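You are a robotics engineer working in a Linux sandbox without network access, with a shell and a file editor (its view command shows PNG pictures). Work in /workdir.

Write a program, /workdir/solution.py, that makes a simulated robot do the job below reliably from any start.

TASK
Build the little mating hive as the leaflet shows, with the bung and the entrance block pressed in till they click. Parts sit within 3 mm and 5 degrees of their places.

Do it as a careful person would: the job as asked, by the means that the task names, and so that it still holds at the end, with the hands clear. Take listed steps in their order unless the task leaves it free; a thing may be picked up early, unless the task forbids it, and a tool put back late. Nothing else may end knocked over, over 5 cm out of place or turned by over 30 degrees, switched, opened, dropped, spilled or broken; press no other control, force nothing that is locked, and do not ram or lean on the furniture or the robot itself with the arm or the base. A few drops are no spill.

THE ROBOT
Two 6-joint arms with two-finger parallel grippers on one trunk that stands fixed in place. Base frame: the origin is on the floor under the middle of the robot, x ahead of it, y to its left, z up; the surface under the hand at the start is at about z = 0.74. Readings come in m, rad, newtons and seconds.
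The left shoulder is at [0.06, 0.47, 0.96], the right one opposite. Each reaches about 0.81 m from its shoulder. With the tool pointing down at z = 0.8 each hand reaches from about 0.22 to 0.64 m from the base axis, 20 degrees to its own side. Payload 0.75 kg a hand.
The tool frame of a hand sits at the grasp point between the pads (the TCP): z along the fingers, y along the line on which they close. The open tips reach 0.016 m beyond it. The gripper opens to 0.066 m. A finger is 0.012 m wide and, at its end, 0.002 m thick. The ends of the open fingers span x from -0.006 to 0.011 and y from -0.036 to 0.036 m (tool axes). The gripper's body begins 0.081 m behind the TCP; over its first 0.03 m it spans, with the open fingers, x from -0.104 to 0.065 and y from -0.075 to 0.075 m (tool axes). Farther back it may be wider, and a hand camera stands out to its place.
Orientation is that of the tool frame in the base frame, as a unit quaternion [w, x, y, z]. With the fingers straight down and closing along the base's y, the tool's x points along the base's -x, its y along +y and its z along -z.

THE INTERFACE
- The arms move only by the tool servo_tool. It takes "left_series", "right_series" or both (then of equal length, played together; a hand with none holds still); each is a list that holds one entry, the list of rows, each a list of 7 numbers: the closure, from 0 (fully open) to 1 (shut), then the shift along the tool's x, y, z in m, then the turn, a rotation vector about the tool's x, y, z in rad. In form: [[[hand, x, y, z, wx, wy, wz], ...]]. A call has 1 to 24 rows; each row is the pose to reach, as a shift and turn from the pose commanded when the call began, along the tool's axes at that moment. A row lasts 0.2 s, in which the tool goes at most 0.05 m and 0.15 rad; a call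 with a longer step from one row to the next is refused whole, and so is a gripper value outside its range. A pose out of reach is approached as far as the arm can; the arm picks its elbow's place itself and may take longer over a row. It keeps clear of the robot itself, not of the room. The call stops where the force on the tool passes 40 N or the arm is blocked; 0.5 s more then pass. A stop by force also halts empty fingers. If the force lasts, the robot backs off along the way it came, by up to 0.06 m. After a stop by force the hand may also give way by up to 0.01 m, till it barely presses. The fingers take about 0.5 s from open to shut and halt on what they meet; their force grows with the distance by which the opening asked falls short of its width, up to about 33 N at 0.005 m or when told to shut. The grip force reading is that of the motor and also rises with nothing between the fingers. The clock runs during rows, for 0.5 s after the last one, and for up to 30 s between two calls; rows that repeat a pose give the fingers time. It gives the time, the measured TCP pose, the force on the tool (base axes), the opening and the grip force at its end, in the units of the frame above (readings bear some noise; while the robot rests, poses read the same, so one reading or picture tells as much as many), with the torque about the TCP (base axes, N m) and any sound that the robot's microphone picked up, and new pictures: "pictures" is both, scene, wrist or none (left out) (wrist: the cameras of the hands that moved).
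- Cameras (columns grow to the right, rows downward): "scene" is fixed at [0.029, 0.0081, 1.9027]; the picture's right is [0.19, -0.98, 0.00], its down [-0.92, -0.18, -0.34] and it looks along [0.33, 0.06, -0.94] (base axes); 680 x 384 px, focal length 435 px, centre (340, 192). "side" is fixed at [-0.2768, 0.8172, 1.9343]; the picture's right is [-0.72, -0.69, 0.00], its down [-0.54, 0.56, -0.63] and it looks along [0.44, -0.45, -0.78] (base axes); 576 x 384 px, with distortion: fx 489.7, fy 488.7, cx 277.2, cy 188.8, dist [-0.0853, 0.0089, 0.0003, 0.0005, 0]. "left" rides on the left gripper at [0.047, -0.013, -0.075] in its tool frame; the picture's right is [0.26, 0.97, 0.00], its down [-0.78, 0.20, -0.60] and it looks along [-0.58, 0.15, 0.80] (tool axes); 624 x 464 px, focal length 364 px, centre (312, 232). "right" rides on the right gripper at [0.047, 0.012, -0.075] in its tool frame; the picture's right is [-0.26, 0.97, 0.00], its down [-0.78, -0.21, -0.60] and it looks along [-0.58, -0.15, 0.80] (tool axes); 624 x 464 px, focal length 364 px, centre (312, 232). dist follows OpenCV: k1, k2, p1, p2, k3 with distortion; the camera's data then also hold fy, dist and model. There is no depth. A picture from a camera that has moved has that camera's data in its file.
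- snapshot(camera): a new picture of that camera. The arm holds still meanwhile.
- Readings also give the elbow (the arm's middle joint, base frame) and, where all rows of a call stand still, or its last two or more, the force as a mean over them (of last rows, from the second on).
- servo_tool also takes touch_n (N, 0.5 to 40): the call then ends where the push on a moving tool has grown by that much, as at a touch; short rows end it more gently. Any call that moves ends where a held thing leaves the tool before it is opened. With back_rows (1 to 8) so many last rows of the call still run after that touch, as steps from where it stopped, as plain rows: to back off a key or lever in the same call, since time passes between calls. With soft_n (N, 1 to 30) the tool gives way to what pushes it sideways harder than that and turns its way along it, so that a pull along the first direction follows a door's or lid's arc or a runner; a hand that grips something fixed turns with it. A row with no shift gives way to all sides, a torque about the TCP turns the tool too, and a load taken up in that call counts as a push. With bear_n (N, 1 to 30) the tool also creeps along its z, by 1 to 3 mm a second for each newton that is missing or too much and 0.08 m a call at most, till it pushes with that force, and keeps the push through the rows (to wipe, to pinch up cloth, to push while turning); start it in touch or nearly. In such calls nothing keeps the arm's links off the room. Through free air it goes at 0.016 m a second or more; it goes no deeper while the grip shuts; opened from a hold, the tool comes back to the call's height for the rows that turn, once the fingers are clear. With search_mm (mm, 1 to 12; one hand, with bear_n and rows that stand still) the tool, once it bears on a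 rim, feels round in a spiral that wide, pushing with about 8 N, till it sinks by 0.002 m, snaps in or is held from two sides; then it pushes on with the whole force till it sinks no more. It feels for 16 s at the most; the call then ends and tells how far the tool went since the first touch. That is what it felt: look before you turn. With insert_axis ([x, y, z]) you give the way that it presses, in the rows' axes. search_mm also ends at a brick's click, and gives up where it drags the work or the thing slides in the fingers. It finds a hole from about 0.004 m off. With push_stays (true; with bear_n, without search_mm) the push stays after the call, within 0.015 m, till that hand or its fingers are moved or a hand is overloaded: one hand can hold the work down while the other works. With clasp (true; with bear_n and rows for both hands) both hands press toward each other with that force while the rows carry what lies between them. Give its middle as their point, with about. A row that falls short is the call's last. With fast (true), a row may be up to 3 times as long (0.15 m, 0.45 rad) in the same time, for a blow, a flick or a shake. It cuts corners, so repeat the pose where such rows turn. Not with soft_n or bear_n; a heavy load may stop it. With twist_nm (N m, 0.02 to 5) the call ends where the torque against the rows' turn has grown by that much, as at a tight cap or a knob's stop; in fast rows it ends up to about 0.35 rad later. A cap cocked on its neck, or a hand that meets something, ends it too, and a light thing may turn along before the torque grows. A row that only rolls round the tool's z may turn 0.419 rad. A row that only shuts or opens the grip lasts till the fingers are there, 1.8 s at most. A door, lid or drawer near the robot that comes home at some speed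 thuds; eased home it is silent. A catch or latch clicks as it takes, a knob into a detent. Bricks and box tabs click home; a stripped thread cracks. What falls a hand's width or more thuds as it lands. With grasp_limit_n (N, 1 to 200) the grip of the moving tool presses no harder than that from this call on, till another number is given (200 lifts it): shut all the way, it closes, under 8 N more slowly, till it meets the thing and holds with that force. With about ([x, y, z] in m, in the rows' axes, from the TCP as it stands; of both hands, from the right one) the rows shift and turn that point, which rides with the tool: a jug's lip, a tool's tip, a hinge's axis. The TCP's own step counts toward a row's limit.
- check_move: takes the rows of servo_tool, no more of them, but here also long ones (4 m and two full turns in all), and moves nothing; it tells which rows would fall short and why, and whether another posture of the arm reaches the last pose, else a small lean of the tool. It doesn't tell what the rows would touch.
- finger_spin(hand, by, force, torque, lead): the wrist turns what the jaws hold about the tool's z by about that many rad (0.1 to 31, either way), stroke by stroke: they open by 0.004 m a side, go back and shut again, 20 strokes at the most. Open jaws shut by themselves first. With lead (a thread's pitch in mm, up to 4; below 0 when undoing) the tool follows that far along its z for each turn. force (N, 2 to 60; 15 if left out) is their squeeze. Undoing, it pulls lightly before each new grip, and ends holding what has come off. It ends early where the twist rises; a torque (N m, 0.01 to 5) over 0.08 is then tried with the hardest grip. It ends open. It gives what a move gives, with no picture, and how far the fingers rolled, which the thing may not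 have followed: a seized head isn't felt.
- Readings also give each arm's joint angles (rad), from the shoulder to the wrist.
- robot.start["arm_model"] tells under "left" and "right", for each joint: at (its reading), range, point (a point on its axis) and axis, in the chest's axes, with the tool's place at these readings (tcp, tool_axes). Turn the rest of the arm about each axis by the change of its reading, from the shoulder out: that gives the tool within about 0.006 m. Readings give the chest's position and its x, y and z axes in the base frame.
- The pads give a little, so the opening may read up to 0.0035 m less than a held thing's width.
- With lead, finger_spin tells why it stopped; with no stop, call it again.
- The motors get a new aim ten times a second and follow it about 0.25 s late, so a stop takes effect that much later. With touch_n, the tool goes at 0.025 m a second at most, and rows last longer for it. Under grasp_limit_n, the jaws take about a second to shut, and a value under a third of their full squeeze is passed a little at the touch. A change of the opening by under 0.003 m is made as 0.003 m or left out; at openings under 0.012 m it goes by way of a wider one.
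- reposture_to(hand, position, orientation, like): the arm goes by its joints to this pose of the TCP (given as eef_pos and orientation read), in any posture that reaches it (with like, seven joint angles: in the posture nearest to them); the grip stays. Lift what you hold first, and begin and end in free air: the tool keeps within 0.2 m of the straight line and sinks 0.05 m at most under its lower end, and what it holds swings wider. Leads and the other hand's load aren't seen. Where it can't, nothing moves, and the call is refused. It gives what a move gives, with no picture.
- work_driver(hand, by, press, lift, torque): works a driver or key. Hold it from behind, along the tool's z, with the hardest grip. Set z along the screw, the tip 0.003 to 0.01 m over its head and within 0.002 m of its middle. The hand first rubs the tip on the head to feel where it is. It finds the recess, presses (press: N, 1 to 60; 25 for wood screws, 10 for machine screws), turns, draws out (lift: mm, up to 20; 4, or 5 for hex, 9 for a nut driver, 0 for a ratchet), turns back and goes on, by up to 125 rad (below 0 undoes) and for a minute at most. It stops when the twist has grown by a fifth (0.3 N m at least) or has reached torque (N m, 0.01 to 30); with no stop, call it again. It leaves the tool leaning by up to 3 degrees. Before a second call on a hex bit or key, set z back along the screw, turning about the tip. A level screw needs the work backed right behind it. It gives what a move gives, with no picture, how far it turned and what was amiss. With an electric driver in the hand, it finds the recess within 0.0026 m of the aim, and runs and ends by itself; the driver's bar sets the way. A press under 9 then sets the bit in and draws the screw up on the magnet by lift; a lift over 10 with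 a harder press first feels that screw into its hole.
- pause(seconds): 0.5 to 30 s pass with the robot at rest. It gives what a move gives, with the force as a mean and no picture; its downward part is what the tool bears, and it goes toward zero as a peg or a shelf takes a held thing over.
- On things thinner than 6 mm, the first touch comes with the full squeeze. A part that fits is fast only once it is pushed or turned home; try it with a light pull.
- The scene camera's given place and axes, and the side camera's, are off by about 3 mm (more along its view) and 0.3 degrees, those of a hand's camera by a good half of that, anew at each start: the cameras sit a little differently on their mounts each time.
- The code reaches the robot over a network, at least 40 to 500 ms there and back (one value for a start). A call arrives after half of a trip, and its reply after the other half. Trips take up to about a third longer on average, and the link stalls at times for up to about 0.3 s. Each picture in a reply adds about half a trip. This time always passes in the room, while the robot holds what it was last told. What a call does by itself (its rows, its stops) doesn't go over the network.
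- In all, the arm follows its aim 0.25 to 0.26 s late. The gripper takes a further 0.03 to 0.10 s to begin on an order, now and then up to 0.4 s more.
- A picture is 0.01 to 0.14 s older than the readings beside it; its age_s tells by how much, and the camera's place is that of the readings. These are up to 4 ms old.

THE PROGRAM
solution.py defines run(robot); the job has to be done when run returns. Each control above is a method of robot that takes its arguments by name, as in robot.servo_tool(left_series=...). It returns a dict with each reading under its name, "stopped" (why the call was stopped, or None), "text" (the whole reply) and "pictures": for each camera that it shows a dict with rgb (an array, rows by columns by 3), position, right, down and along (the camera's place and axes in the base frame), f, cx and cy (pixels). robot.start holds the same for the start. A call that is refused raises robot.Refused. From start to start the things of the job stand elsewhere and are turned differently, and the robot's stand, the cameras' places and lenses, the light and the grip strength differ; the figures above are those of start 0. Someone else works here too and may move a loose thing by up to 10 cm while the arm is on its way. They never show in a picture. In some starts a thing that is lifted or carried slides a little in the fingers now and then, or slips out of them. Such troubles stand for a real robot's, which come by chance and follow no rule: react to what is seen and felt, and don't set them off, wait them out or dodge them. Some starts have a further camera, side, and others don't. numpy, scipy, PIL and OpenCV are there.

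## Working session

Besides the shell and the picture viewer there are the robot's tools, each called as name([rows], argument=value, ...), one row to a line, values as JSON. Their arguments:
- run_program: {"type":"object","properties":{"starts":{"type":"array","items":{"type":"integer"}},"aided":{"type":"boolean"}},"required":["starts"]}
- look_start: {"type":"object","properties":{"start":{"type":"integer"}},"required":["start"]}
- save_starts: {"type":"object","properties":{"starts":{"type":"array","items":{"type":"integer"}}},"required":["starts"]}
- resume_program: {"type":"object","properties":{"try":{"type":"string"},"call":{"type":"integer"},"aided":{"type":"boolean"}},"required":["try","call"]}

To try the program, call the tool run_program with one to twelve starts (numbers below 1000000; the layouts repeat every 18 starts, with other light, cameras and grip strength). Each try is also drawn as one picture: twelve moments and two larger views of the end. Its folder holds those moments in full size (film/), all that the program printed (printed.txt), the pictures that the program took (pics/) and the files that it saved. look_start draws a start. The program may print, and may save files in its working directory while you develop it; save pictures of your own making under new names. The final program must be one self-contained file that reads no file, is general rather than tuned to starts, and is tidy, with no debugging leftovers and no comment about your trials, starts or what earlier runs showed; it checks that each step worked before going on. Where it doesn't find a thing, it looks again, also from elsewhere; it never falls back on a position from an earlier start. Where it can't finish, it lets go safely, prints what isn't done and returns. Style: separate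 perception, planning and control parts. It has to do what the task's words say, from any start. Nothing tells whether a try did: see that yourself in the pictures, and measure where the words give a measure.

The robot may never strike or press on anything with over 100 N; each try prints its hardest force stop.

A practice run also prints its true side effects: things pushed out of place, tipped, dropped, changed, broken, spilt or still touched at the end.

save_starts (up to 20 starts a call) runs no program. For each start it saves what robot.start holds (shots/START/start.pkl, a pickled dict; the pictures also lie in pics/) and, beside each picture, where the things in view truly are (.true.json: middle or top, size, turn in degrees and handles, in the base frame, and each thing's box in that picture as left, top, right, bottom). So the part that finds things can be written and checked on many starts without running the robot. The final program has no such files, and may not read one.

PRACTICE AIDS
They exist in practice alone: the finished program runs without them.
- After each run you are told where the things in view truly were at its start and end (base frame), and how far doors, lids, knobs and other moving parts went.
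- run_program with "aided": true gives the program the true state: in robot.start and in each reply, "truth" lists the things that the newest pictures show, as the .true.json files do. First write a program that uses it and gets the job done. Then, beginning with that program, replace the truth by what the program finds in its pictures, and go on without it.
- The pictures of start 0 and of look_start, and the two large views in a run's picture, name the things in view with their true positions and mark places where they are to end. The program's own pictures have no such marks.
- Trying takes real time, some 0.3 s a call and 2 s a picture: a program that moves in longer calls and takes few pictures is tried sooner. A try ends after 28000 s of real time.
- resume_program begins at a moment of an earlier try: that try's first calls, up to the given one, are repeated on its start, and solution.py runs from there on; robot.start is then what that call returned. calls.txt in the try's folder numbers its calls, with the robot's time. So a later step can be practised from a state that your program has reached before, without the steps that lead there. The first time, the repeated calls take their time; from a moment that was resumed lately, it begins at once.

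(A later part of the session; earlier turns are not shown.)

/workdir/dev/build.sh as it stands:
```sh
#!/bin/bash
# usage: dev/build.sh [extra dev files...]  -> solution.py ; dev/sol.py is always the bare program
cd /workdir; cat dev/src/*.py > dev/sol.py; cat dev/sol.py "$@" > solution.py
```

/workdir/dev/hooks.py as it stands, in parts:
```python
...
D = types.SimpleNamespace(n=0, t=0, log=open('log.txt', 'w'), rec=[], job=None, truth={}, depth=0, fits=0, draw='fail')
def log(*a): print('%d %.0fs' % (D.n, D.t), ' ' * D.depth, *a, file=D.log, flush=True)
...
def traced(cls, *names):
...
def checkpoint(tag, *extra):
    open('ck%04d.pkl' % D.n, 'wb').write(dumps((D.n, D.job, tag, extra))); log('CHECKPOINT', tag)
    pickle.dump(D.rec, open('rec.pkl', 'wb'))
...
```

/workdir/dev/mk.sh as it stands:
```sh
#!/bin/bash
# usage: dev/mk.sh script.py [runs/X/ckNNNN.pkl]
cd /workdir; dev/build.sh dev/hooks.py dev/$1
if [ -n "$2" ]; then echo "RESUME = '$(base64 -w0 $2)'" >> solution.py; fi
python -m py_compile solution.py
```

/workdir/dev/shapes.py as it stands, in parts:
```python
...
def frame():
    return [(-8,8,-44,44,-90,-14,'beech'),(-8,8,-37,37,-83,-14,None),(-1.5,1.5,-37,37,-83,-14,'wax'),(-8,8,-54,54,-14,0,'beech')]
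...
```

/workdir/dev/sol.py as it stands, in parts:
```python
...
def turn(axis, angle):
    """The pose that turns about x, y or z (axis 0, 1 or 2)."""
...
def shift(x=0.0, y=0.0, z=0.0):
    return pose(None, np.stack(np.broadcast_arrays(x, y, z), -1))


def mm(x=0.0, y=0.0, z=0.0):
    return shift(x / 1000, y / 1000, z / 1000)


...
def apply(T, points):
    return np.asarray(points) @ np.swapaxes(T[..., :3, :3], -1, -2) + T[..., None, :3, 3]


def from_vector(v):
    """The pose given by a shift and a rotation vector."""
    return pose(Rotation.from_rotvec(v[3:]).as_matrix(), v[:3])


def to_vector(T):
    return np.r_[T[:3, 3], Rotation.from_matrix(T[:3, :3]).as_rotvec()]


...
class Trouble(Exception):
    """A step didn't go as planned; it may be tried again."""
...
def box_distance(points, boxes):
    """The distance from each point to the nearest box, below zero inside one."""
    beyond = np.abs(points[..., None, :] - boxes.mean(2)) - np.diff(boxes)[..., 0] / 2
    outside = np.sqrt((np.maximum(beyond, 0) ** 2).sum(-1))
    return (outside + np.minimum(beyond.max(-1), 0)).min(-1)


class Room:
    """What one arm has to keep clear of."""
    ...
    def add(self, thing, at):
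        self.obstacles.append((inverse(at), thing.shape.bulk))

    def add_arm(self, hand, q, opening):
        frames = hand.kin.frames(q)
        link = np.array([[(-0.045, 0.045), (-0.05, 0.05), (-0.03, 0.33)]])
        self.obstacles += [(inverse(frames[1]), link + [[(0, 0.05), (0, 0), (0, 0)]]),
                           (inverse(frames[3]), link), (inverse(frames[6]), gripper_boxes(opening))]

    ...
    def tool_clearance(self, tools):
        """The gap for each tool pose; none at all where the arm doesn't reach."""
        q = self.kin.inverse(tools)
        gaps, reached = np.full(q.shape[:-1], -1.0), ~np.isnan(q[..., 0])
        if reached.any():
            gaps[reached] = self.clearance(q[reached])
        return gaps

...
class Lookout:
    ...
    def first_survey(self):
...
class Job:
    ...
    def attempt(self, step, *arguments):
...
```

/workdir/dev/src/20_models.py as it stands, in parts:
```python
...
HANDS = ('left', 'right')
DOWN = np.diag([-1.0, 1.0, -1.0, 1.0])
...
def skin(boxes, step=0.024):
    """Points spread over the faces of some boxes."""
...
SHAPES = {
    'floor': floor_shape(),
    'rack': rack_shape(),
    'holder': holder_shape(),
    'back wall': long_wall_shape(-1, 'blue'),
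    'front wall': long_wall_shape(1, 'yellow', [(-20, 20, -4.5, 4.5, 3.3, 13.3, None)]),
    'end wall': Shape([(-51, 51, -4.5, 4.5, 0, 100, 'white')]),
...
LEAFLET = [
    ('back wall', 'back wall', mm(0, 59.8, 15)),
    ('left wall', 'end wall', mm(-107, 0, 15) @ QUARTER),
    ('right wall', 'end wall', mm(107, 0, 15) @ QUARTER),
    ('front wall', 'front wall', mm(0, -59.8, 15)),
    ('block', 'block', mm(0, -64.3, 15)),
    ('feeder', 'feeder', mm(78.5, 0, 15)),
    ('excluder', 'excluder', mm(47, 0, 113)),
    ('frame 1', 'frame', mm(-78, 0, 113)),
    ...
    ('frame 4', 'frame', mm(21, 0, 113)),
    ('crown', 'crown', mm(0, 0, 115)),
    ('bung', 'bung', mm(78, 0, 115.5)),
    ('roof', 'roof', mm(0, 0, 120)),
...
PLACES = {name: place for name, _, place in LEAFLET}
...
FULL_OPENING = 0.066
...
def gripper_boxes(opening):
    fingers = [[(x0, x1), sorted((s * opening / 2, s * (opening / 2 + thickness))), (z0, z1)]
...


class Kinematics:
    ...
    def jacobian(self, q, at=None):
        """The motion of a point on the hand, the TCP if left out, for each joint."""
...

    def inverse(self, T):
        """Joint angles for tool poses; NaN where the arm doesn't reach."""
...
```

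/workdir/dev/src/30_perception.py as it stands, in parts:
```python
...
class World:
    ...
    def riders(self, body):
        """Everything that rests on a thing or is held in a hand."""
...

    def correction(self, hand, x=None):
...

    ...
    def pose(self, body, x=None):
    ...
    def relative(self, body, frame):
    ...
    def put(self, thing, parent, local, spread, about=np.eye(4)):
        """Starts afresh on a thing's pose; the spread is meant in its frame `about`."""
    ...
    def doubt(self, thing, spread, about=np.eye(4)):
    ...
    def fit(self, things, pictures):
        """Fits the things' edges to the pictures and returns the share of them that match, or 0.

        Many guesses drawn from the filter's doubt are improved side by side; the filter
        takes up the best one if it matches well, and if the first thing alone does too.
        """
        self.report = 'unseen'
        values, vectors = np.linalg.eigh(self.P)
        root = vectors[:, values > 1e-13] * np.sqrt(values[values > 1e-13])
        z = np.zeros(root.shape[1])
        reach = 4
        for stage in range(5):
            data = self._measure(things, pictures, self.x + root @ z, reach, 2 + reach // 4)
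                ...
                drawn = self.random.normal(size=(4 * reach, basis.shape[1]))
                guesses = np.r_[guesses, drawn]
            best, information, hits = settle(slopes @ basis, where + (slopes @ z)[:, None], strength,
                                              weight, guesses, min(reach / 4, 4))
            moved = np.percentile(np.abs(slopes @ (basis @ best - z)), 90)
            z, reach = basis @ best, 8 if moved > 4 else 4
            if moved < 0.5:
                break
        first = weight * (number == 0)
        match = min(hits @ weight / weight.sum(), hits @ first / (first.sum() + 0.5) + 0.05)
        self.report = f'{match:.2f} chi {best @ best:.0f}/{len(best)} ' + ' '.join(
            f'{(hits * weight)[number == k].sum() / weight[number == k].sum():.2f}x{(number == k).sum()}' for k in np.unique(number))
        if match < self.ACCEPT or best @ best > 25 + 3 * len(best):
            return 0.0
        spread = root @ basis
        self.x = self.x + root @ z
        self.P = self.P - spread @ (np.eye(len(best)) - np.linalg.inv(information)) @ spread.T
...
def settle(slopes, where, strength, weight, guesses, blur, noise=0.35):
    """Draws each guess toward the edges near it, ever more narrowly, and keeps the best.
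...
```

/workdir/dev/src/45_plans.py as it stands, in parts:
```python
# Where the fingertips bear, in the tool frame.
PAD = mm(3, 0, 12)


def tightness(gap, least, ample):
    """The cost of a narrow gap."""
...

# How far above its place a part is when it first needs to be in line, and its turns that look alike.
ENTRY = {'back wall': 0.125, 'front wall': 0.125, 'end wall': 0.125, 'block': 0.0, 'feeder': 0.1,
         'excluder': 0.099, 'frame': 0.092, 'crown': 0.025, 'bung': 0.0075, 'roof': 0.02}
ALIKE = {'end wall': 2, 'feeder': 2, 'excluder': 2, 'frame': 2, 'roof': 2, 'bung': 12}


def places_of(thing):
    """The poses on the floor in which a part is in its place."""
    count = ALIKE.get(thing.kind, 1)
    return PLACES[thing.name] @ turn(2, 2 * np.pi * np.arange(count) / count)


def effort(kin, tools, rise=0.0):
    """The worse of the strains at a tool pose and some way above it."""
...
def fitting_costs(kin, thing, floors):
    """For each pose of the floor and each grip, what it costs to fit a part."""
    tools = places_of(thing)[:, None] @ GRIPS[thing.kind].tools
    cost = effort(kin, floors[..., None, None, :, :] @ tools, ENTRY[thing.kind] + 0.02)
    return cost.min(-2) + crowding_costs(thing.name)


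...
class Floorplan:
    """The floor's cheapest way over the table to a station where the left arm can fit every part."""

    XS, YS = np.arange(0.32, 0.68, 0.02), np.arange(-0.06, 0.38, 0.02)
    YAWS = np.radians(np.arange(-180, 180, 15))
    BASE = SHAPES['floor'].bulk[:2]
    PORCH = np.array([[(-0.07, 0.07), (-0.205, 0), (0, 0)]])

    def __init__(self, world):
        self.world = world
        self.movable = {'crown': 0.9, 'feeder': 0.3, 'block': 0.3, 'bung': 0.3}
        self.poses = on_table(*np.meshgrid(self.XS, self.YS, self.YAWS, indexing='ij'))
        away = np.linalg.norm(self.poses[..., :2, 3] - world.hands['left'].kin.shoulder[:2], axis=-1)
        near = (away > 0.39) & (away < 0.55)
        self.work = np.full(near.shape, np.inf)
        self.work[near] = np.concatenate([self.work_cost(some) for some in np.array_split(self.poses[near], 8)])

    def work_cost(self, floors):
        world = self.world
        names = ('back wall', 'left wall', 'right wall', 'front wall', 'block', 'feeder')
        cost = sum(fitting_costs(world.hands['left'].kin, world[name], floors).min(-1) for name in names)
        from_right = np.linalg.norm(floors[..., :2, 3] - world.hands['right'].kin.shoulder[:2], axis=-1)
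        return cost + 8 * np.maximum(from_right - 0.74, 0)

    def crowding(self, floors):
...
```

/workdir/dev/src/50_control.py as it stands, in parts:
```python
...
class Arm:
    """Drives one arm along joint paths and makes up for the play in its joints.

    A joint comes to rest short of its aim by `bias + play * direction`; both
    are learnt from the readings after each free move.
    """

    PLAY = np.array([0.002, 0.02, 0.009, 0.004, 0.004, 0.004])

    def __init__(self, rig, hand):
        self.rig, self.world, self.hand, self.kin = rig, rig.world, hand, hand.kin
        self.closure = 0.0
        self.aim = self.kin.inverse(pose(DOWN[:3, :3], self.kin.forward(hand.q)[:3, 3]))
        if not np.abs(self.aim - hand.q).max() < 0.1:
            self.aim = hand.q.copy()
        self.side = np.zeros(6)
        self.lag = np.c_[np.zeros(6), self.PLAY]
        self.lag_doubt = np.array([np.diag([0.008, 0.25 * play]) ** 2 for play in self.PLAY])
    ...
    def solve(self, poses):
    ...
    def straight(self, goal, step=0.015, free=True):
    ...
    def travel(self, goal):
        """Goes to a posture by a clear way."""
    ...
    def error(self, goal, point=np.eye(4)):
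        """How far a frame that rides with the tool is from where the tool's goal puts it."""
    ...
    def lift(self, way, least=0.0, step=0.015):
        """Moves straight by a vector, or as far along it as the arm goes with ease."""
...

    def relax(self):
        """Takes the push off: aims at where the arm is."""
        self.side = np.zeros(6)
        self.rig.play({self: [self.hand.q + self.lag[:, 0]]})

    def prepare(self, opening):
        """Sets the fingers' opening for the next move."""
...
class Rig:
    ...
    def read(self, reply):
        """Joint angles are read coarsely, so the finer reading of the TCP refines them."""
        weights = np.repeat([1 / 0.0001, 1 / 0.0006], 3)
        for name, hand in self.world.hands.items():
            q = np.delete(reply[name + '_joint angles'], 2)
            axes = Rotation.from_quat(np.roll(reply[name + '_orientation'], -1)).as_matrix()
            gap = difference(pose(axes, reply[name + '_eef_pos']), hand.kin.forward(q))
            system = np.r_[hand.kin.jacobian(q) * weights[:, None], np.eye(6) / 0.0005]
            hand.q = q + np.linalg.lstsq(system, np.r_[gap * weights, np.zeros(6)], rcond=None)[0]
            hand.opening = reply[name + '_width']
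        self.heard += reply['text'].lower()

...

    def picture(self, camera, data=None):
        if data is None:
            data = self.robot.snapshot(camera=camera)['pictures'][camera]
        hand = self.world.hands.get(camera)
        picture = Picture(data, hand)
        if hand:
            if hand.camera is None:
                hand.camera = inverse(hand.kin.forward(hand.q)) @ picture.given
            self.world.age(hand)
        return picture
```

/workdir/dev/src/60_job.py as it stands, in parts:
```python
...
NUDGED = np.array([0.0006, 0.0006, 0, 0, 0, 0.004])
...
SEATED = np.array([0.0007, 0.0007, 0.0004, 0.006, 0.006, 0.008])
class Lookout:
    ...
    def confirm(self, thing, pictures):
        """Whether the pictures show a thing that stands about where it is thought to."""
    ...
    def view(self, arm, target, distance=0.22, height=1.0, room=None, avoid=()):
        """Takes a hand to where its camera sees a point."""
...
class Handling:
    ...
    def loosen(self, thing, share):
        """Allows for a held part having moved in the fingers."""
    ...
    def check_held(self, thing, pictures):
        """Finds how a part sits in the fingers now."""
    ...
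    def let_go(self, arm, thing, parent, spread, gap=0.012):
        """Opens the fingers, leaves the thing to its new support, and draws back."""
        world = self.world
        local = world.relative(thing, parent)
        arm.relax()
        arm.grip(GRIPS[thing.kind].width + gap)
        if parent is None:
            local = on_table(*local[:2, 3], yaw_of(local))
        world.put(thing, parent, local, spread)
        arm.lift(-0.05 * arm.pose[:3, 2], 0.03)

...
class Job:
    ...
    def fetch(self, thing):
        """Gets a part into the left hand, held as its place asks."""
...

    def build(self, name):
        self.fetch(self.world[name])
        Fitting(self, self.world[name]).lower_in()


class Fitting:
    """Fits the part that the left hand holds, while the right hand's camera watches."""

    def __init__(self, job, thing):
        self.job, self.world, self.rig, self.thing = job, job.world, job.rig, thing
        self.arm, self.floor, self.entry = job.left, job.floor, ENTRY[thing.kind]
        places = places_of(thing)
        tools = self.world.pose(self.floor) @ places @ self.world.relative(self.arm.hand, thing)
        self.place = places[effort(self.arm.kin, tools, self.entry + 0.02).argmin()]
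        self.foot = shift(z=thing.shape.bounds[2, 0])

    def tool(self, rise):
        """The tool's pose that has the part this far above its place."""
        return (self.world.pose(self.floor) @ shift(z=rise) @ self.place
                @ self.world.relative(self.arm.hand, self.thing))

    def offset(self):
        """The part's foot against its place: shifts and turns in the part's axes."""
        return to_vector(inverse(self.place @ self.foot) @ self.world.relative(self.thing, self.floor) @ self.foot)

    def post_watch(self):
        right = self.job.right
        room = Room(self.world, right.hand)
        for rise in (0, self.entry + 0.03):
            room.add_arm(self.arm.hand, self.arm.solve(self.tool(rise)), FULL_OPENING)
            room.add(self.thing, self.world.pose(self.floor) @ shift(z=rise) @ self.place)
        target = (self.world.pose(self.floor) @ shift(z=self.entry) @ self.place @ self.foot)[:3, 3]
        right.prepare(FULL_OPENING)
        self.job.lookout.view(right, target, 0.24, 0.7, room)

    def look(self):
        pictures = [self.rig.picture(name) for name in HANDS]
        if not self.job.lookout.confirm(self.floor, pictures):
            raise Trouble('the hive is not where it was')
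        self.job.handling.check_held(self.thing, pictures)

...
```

```bash
cd /workdir; python - <<'E'
def sub(p,a,b):
    s=open(p).read(); assert s.count(a)==1,(p,a,s.count(a)); open(p,'w').write(s.replace(a,b))
M='dev/src/20_models.py'
sub(M,"(-20, 20, -4.5, 4.5, 3.3, 13.3, None)","(-20.3, 20.3, -4.5, 4.5, 3.2, 13.2, None)")
s=open(M).read()
for a,b in (("mm(0, 59.8, 15)","mm(0, 59.8, 15.8)"),("107, 0, 15)","107, 0, 15.8)"),("-59.8, 15)","-59.8, 15.8)"),("-64.3, 15)","-64.3, 15.8)"),("78.5, 0, 15)","78.5, 0, 15.8)"),(", 0, 113)",", 0, 113.8)"),("0, 0, 115)","0, 0, 115.8)"),("0, 115.5)","0, 116.3)")): s=s.replace(a,b)
open(M,'w').write(s)
P='dev/src/30_perception.py'
sub(P,"first = weight * (number == 0)","first = weight * np.array([t is things[0] or t in self.riders(things[0]) for t in things])[number]")
sub(P,"and if the first thing alone does too.","and if the first thing, with its riders, does too.")
L='dev/src/45_plans.py'
sub(L,'''# How far above its place a part is when it first needs to be in line, and its turns that look alike.
ENTRY = {'back wall': 0.125, 'front wall': 0.125, 'end wall': 0.125, 'block': 0.0, 'feeder': 0.1,
         'excluder': 0.099, 'frame': 0.092, 'crown': 0.025, 'bung': 0.0075, 'roof': 0.02}
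''','''# The heights over its place at which a part can catch on a rim, and how many of its turns look alike.
GATES = {'back wall': [0.124], 'front wall': [0.124], 'end wall': [0.124], 'block': [0.0], 'feeder': [0.1, 0.0],
         'excluder': [0.099, 0.016], 'frame': [0.092, 0.016], 'crown': [0.024], 'bung': [0.0075], 'roof': [0.02]}
''')
sub(L,"ENTRY[thing.kind] + 0.02","GATES[thing.kind][0] + 0.02")
sub(L,'''def places_of(thing):''','''def list_braces():
    """Tool poses, in the floor's frame, that set the shut fingertips against the back wall."""
    height, heading, lean, roll = (a.ravel() for a in np.meshgrid(
        [50, 65, 80], np.radians(range(-40, 41, 10)), np.radians(range(40, 81, 10)), np.arange(4) * np.pi / 2))
    tools = mm(0, 65.3, height) @ turn(2, heading) @ turn(0, -lean) @ turn(2, roll) @ DOWN @ inverse(TIP)
    points = apply(tools, skin(gripper_boxes(0)[np.r_[2:6, 8:17]], 0.012))
    hive = np.r_[SHAPES['floor'].bulk, [[(-0.1, 0.1), (-0.0643, 0.0643), (0, 0.116)]]]
    gaps = np.array([min(box_distance(some, hive).min(), some[:, 2].min() - 0.01) for some in points])
    costs = 0.3 * tightness(gaps, 0.0, 0.004) + (height - 50) / 100
    return tools[np.isfinite(costs)], costs[np.isfinite(costs)]


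BRACES, BRACE_COSTS = list_braces()


def places_of(thing):''')
sub(L,"PAD = mm(3, 0, 12)\n","PAD, TIP = mm(3, 0, 12), mm(3, 0, 16)\n")
sub(L,"# Where the fingertips bear, in the tool frame.","# Where the fingers grip and where they end, in the tool frame.")
sub(L,'''        from_right = np.linalg.norm(floors[..., :2, 3] - world.hands['right'].kin.shoulder[:2], axis=-1)
        return cost + 8 * np.maximum(from_right - 0.74, 0)
''','''        bracing = effort(world.hands['right'].kin, floors[..., None, :, :] @ BRACES) + BRACE_COSTS
        return np.minimum(cost + bracing.min(-1), 50)
''')
sub(L,"np.array_split(self.poses[near], 8)","np.array_split(self.poses[near], 24)")
sub(L,"PORCH = np.array([[(-0.07, 0.07), (-0.205, 0), (0, 0)]])","PORCH = np.array([[(-0.07, 0.07), (-0.205, 0.17), (0, 0)]])")
C='dev/src/50_control.py'
sub(C,"    PLAY = np.array([0.002, 0.02, 0.009, 0.004, 0.004, 0.004])\n","    PLAY = np.array([0.002, 0.02, 0.009, 0.004, 0.004, 0.004])\n    STIFFNESS = np.array([155, 260, 230, 80, 80, 20])\n")
sub(C,'''    def relax(self):''','''    def pushing(self, goal, force, point):
        """The aim that has a point on the tool push with a force while the tool is held at its goal."""
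        q = self.solve(goal)
        give = force @ self.kin.jacobian(q, (goal @ point)[:3, 3])[:3] / self.STIFFNESS
        bias, play = self.lag.T
        return q - self.world.correction(self.hand) + bias + give + 0.5 * np.clip(give, -play, play)

    def relax(self):''')
sub(C,"self.heard += reply['text'].lower()","self.heard += str(reply.get('heard', ''))")
J='dev/src/60_job.py'
s=open(J).read()
s=s[:s.index("    def build(self, name):")]+'''    def build(self, name):
        thing = self.world[name]
        self.fetch(thing)
        {'block': BlockFitting, 'bung': BungFitting}.get(name, Fitting)(self, thing).fit()


class Fitting:
    """Lowers the part that the left hand holds into its place, while the right hand's camera watches."""

    def __init__(self, job, thing):
        self.job, self.world, self.rig, self.thing = job, job.world, job.rig, thing
        self.arm, self.floor, self.gates = job.left, job.floor, GATES[thing.kind]
        places = places_of(thing)
        tools = self.world.pose(self.floor) @ places @ self.world.relative(self.arm.hand, thing)
        self.place = places[effort(self.arm.kin, tools, self.gates[0] + 0.02).argmin()]
        self.foot = shift(z=thing.shape.bounds[2, 0])

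    def tool(self, rise=0.0, out=0.0):
        """The tool's pose that has the part this far above its place, and in front of it."""
        return (self.world.pose(self.floor) @ shift(0, -out, rise) @ self.place
                @ self.world.relative(self.arm.hand, self.thing))

    def offset(self):
        """The part's foot against its place: shifts and turns in the part's axes."""
        return to_vector(inverse(self.place @ self.foot) @ self.world.relative(self.thing, self.floor) @ self.foot)

    def post_watch(self):
        right, floor = self.job.right, self.world.pose(self.floor)
        room = Room(self.world, right.hand)
        for rise in (0, self.gates[0] + 0.03):
            room.add_arm(self.arm.hand, self.arm.solve(self.tool(rise)), FULL_OPENING)
            room.add(self.thing, floor @ shift(z=rise) @ self.place)
        right.prepare(FULL_OPENING)
        self.job.lookout.view(right, (floor @ shift(z=self.gates[0]) @ self.place @ self.foot)[:3, 3], 0.24, 0.7, room)

    def look(self, cameras=HANDS):
        pictures = [self.rig.picture(name) for name in cameras]
        if not self.job.lookout.confirm(self.floor, pictures):
            raise Trouble('the hive is not where it was')
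        self.job.handling.check_held(self.thing, pictures)

    def touched(self):
        """Allows for what a touch may have done to the part in the fingers and to the hive."""
        self.job.handling.loosen(self.thing, 0.7)
        self.world.doubt(self.floor, NUDGED)

    def pass_gate(self, gate):
        """Lines the part up over a rim and lowers it gently, till the cameras see that it is past."""
        arm, depth = self.arm, 0.008 if gate > 0.02 else gate + 0.003
        for _ in range(8):
            arm.straight(self.tool(gate + 0.008), 0.008)
            self.look()
            point = self.world.relative(self.thing, arm.hand) @ self.foot
            for rise in (0.006, 0.0045, 0.003):
                arm.settle(self.tool(gate + rise), 0.0004, point, 2)
            arm.straight(self.tool(gate - depth), 0.003, free=False)
            self.touched()
            self.look()
            off = self.offset()
            if off[2] + np.abs(off[4:2:-1]) @ self.thing.shape.bounds[:2, 1] < gate - depth + 0.006:
                return
        raise Trouble(f'the {self.thing.name} does not go in')

    def bring_over(self):
        self.post_watch()
        self.arm.travel(self.arm.solve(self.tool(self.gates[0] + 0.03)))
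        self.job.handling.loosen(self.thing, 0.5)
        self.look()

    def release(self):
        world = self.world
        self.job.handling.let_go(self.arm, self.thing, self.floor, SEATED, 0.007)
        world.put(self.thing, self.floor, self.place, SEATED)
        world.doubt(self.floor, 3 * NUDGED)
        if not self.job.lookout.confirm(self.thing, [self.rig.picture(name) for name in HANDS]):
            raise Trouble(f'the {self.thing.name} is not in its place')

    def fit(self):
        self.bring_over()
        for gate in self.gates:
            self.pass_gate(gate)
        self.arm.straight(self.tool(-0.004), 0.008, free=False)
        self.release()

    def press(self, way, brace=None):
        """Pushes the part ever harder, keeping it straight, till it clicks. Tells whether it has.

        way is in the floor's axes; `brace` is the pose in which the right hand backs the hive.
        """
        arm, right, rig = self.arm, self.job.right, self.rig
        point = self.world.relative(self.thing, arm.hand) @ shift(*self.thing.shape.bounds.mean(1))
        axes, goal, trim = self.world.pose(self.floor)[:3, :3], self.tool(), np.zeros(6)
        try:
            for force in range(3, 34, 3):
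                if 'snap' in rig.heard or 'click' in rig.heard:
                    break
                trimmed = goal @ point @ from_vector(trim) @ inverse(point)
                aims = {arm: [arm.pushing(trimmed, axes @ (force * np.array(way) - [0, 0, 3]), point)] * 3}
                if brace is not None:
                    aims[right] = [right.pushing(brace, axes @ [0, -0.8 * force, 0], TIP)] * 3
                rig.play(aims)
                trim[3:] += 0.8 * arm.error(goal)[3:] @ (goal @ point)[:3, :3]
        except Stopped:
            pass
        rig.relax([arm] + [right] * (brace is not None))
        self.touched()
        return 'snap' in rig.heard or 'click' in rig.heard


class BungFitting(Fitting):
    def fit(self):
        crown = self.world.relative(self.world['crown'], self.floor)
        self.place = crown @ inverse(PLACES['crown']) @ self.place
        self.bring_over()
        self.rig.heard = ''
        for _ in range(3):
            self.pass_gate(self.gates[0])
            if self.press([0, 0, -1]):
                return self.release()
        raise Trouble('the bung does not click')


class BlockFitting(Fitting):
    """Slides the block into the entrance, while the right hand's fingertips back the hive."""

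    def set_brace(self):
        world, right = self.world, self.job.right
        tools = world.pose(self.floor) @ mm(y=15) @ BRACES
        gaps = Room(world, right.hand, opening=0, other_arm=False).tool_clearance(tools)
        costs = effort(right.kin, world.pose(self.floor) @ BRACES) + BRACE_COSTS + tightness(gaps, 0.004, 0.012)
        if not np.isfinite(costs.min()):
            raise Trouble('the right hand cannot back the hive')

        def brace(out):
            return world.pose(self.floor) @ mm(y=out) @ BRACES[costs.argmin()]

        right.prepare(0)
        right.travel(right.solve(brace(35)))
        if not self.job.lookout.confirm(self.floor, [self.rig.picture('right')]):
            raise Trouble('the hive is not where it was')
        right.straight(brace(10), 0.01)
        right.settle(brace(6), 0.001, TIP, 2)
        right.straight(brace(0), 0.004, free=False)
        return brace(0)

    def look(self, cameras=('left',)):
        super().look(cameras)
        wall = self.world.relative(self.world['front wall'], self.floor)
        self.place = shift(x=wall[0, 3]) @ PLACES['block']

    def slide_in(self):
        arm = self.arm
        for _ in range(6):
            arm.straight(self.tool(0.005, 0.015), 0.008)
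            self.look()
            for rise, out in ((0.003, 0.013), (0.001, 0.012)):
                arm.settle(self.tool(rise, out), 0.0004, self.world.relative(self.thing, arm.hand), 2)
            arm.straight(self.tool(0, 0.001), 0.003, free=False)
            if self.offset()[1] > -0.0055:
                return
            self.touched()
        raise Trouble('the block does not go in')

    def fit(self):
        right = self.job.right
        self.arm.travel(self.arm.solve(self.tool(0.025, 0.035)))
        brace = self.set_brace()
        self.job.handling.loosen(self.thing, 0.5)
        self.look()
        self.rig.heard = ''
        for _ in range(3):
            self.slide_in()
            if self.press([0, 1, -0.1], brace):
                break
        else:
            raise Trouble('the block does not click')
        right.lift(self.world.pose(self.floor)[:3, 1] * 0.04, 0.01)
        self.release()
'''
open(J,'w').write(s)
sub(C,'''    def relax(self):
        """Takes the push off: aims at where the arm is."""
        self.side = np.zeros(6)
        self.rig.play({self: [self.hand.q + self.lag[:, 0]]})

''','')
sub(C,'''    def picture(self, camera, data=None):''','''    def relax(self, arms):
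        """Takes the push off some arms: aims them at where they are."""
        for arm in arms:
            arm.side = np.zeros(6)
        self.play({arm: [arm.hand.q + arm.lag[:, 0]] for arm in arms})

    def picture(self, camera, data=None):''')
s=open(J).read().replace("arm.relax()","self.rig.relax([arm])");open(J,'w').write(s)
E
dev/build.sh; cd dev; time python plan_test.py
```

```text
[0.28 0.63 > 0.26 0.81] 0 l:block l:bung drag8 st 0.40 0.20 -165 w0.8 c0.0 | ro 1.2 R40/30 L20/0 8s
[0.19 0.60 > 0.19 0.82] 1 l:feeder l:block l:bung drag7 st 0.36 0.20 -180 w0.6 c0.0 | ro 0.9 R40/30 L20/0 3s
[0.29 0.60 > 0.26 0.79] 2 l:feeder l:block l:block l:bung drag7 drag2 st 0.40 0.20 -180 w0.9 c0.0 | ro 0.9 R40/30 L20/0 4s
[0.28 0.62 > 0.26 0.80] 3 l:feeder l:block l:bung drag7 drag1 st 0.40 0.20 -165 w0.8 c0.1 | ba 2.3 t-12 ro 2.1 R40/30 L20/0 3s
[0.34 0.63 > 0.32 0.81] 4 l:feeder l:block l:bung drag6 drag3 st 0.44 0.20 -180 w2.1 c0.1 | ba 5.3 t22 le 1.3 fr 1.9 t12 ro 0.9 R40/30 L20/0 3s
[0.30 0.49 > 0.27 0.59] 5 l:crown l:block drag8 st 0.42 0.16 -165 w1.1 c0.0 | ba 5.5 t-22 fr 1.9 t12 ro 1.2 R30/30 L40/0 2s
[0.28 0.58 > 0.27 0.76] 6 l:feeder l:block l:bung drag4 drag4 drag4 st 0.40 0.20 -180 w0.9 c0.0 | ro 0.9 R40/30 L20/0 4s
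[0.28 0.54 > 0.26 0.72] 7 l:feeder l:block l:bung drag7 st 0.40 0.16 -165 w0.9 c0.0 | ba 5.7 t-22 fr 2.1 t12 ro 0.9 R40/30 L20/0 3s
[0.29 0.59 > 0.26 0.76] 8 l:feeder l:block l:bung drag4 drag4 drag3 st 0.38 0.16 -180 w0.8 c0.2 | ba 3.6 t17 fr 1.3 t-6 ro 0.9 R40/30 L20/0 4s
[0.29 0.51 > 0.26 0.61] 9 l:feeder l:block l:bung drag10 st 0.38 0.10 -180 w1.9 c0.3 | ba 2.3 t-12 fr 2.3 R55/12 L11/12 ro 0.9 R40/30 L20/0 3s
[0.23 0.47 > 0.21 0.66] 10 l:feeder l:block l:bung drag8 drag2 st 0.34 0.10 -180 w0.9 c0.1 | ro 0.9 R40/30 L20/0 3s
[0.23 0.58 > 0.21 0.76] 11 l:feeder l:feeder l:block l:bung drag4 drag3 st 0.34 0.16 -180 w0.6 c0.1 | ro 0.9 R40/30 L20/0 4s
[0.19 0.59 > 0.19 0.66] 12 l:feeder l:block l:bung drag5 drag3 st 0.34 0.12 -180 w0.7 c0.0 | ro 0.9 R40/30 L20/0 3s
[0.33 0.47 > 0.32 0.67] 13 l:crown r:feeder l:feeder l:block r:bung drag4 drag4 drag6 st 0.42 0.14 -180 w2.9 c1.6 | ba 4.0 t17 le 2.2 fr 1.3 t-6 fr 2.5 R44/43 L11/0 ro 2.2 R40/30 L20/0 4s
[0.24 0.60 > 0.21 0.81] 14 l:feeder l:block l:bung drag4 drag4 drag3 st 0.38 0.18 -165 w0.7 c0.0 | ro 0.9 R40/30 L20/0 4s
[0.24 0.47 > 0.21 0.67] 15 l:feeder l:block l:bung drag4 drag4 drag1 st 0.36 0.08 -165 w1.9 c0.3 | bl 1.4 ro 1.9 R40/30 L20/0 4s
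[0.23 0.45 > 0.22 0.66] 16 r:feeder l:crown l:block drag11 st 0.36 0.18 -180 w0.6 c0.0 | ba 1.6 t-6 ro 1.7 R20/45 L40/0 3s
[0.23 0.56 > 0.21 0.71] 17 l:block l:bung drag4 drag3 st 0.34 0.16 -180 w0.6 c0.0 | fe 1.8 t-6 ro 0.9 R40/30 L20/0 3s
real	1m4.866s
user	1m4.417s
sys	0m0.528s
```

```bash
cd /workdir; cat > dev/s1.py <<'E'
STOP=None
def script(job, tag, *extra):
    if tag is None:
        job.lookout.first_survey(); checkpoint('survey'); tag='survey'
    if tag=='survey':
        job.attempt(job.bring_floor); tag='back wall'
    if tag=='held': tag='block'
    names=list(PLACES)
    for name in names[names.index(tag):]:
        checkpoint(name)
        if name==STOP: break
        job.build(name)
    checkpoint('end')
E
cat >> dev/hooks.py <<'E'
_press = Fitting.press
def press(s, *a):
    n = len(D.rec); r = _press(s, *a); R = s.world.pose(s.floor)[:3, :3]
    for c in D.rec[n:]: log('  press', c['n'], np.array(c['left_eef_pos']) @ R * 1e3, c['left_ft_force'] @ R, np.array(c['right_eef_pos']) @ R * 1e3, c['right_ft_force'] @ R, c.get('heard') or '')
    return r
Fitting.press = press
traced(Fitting, 'pass_gate', 'release'); traced(BlockFitting, 'set_brace', 'slide_in')
E
dev/mk.sh s1.py runs/016_start1/ck0221.pkl
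```

```text
(no output)
```

resume_program(try="016_start1", call=221)

```text
start 1: the program ran to its end; ended at 1009 s after 454 calls; force stops 0; side effects: nuc bung is still touched; picture: runs/020_start1/film.png
truly, at the start (base frame, m): hive floor middle [0.479, 0.13, 0.81], turned -115.0 degrees; blue back wall middle [0.591, 0.481, 0.798], turned -84.0 degrees; white end wall middle [0.476, 0.537, 0.798], turned -84.0 degrees; white end wall middle [0.491, 0.402, 0.798], turned -84.0 degrees; yellow front wall middle [0.543, 0.476, 0.798], turned -84.0 degrees; green feeder middle [0.29, 0.137, 0.788], turned -26.0 degrees; white queen excluder middle [0.252, -0.309, 0.801], turned -96.0 degrees; small comb frame middle [0.272, -0.122, 0.805], turned -96.0 degrees; small comb frame middle [0.267, -0.169, 0.805], turned -96.0 degrees; small comb frame middle [0.262, -0.216, 0.805], turned -96.0 degrees; small comb frame middle [0.257, -0.263, 0.805], turned -96.0 degrees; crown board middle [0.306, 0.462, 0.751], turned -74.0 degrees; red hive roof middle [0.494, -0.193, 0.763], turned 177.0 degrees; red entrance block middle [0.219, 0.242, 0.748], turned -69.0 degrees; feed hole bung middle [0.296, 0.255, 0.751], turned 28.0 degrees; comb holder middle [0.262, -0.216, 0.788], turned -96.0 degrees
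truly, at the end (base frame, m): hive floor middle [0.386, 0.199, 0.81], turned -156.0 degrees; blue back wall middle [0.414, 0.134, 0.806], turned -156.0 degrees; white end wall middle [0.489, 0.228, 0.806], turned -66.0 degrees; white end wall middle [0.294, 0.142, 0.806], turned -66.0 degrees; yellow front wall middle [0.369, 0.235, 0.806], turned -156.0 degrees; green feeder middle [0.317, 0.15, 0.804], turned -156.0 degrees; white queen excluder middle [0.348, 0.165, 0.805], turned 24.0 degrees; small comb frame middle [0.373, 0.176, 0.809], turned 24.0 degrees; small comb frame middle [0.403, 0.189, 0.809], turned 24.0 degrees; small comb frame middle [0.433, 0.202, 0.809], turned 24.0 degrees; small comb frame middle [0.464, 0.215, 0.809], turned 24.0 degrees; crown board middle [0.392, 0.185, 0.873], turned -156.0 degrees; red hive roof middle [0.494, -0.193, 0.763], turned 177.0 degrees; feed hole bung middle [0.321, 0.154, 0.881], turned 28.0 degrees; comb holder middle [0.262, -0.216, 0.788], turned -96.0 degrees; board holder middle [0.537, 0.475, 0.751], turned -84.0 degrees
675 ^^^^^^
  File "solution.py", line 1995, in g
    try: return f(s, *a, **k)
                ~^^^^^^^^^^^^
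  File "solution.py", line 1813, in pass_gate
    self.look()
    ~~~~~~~~~^^
  File "solution.py", line 2014, in look
    r = _look(s, *a, **k); log('offset', s.offset() * 1e3, '+-', (s.world.spread(s.thing, s.floor, s.foot) * 1e3).round(2).tolist()); return r
  File "solution.py", line 1800, in look
    raise Trouble('the hive is not where it was')
sol.Trouble: the hive is not where it was
```

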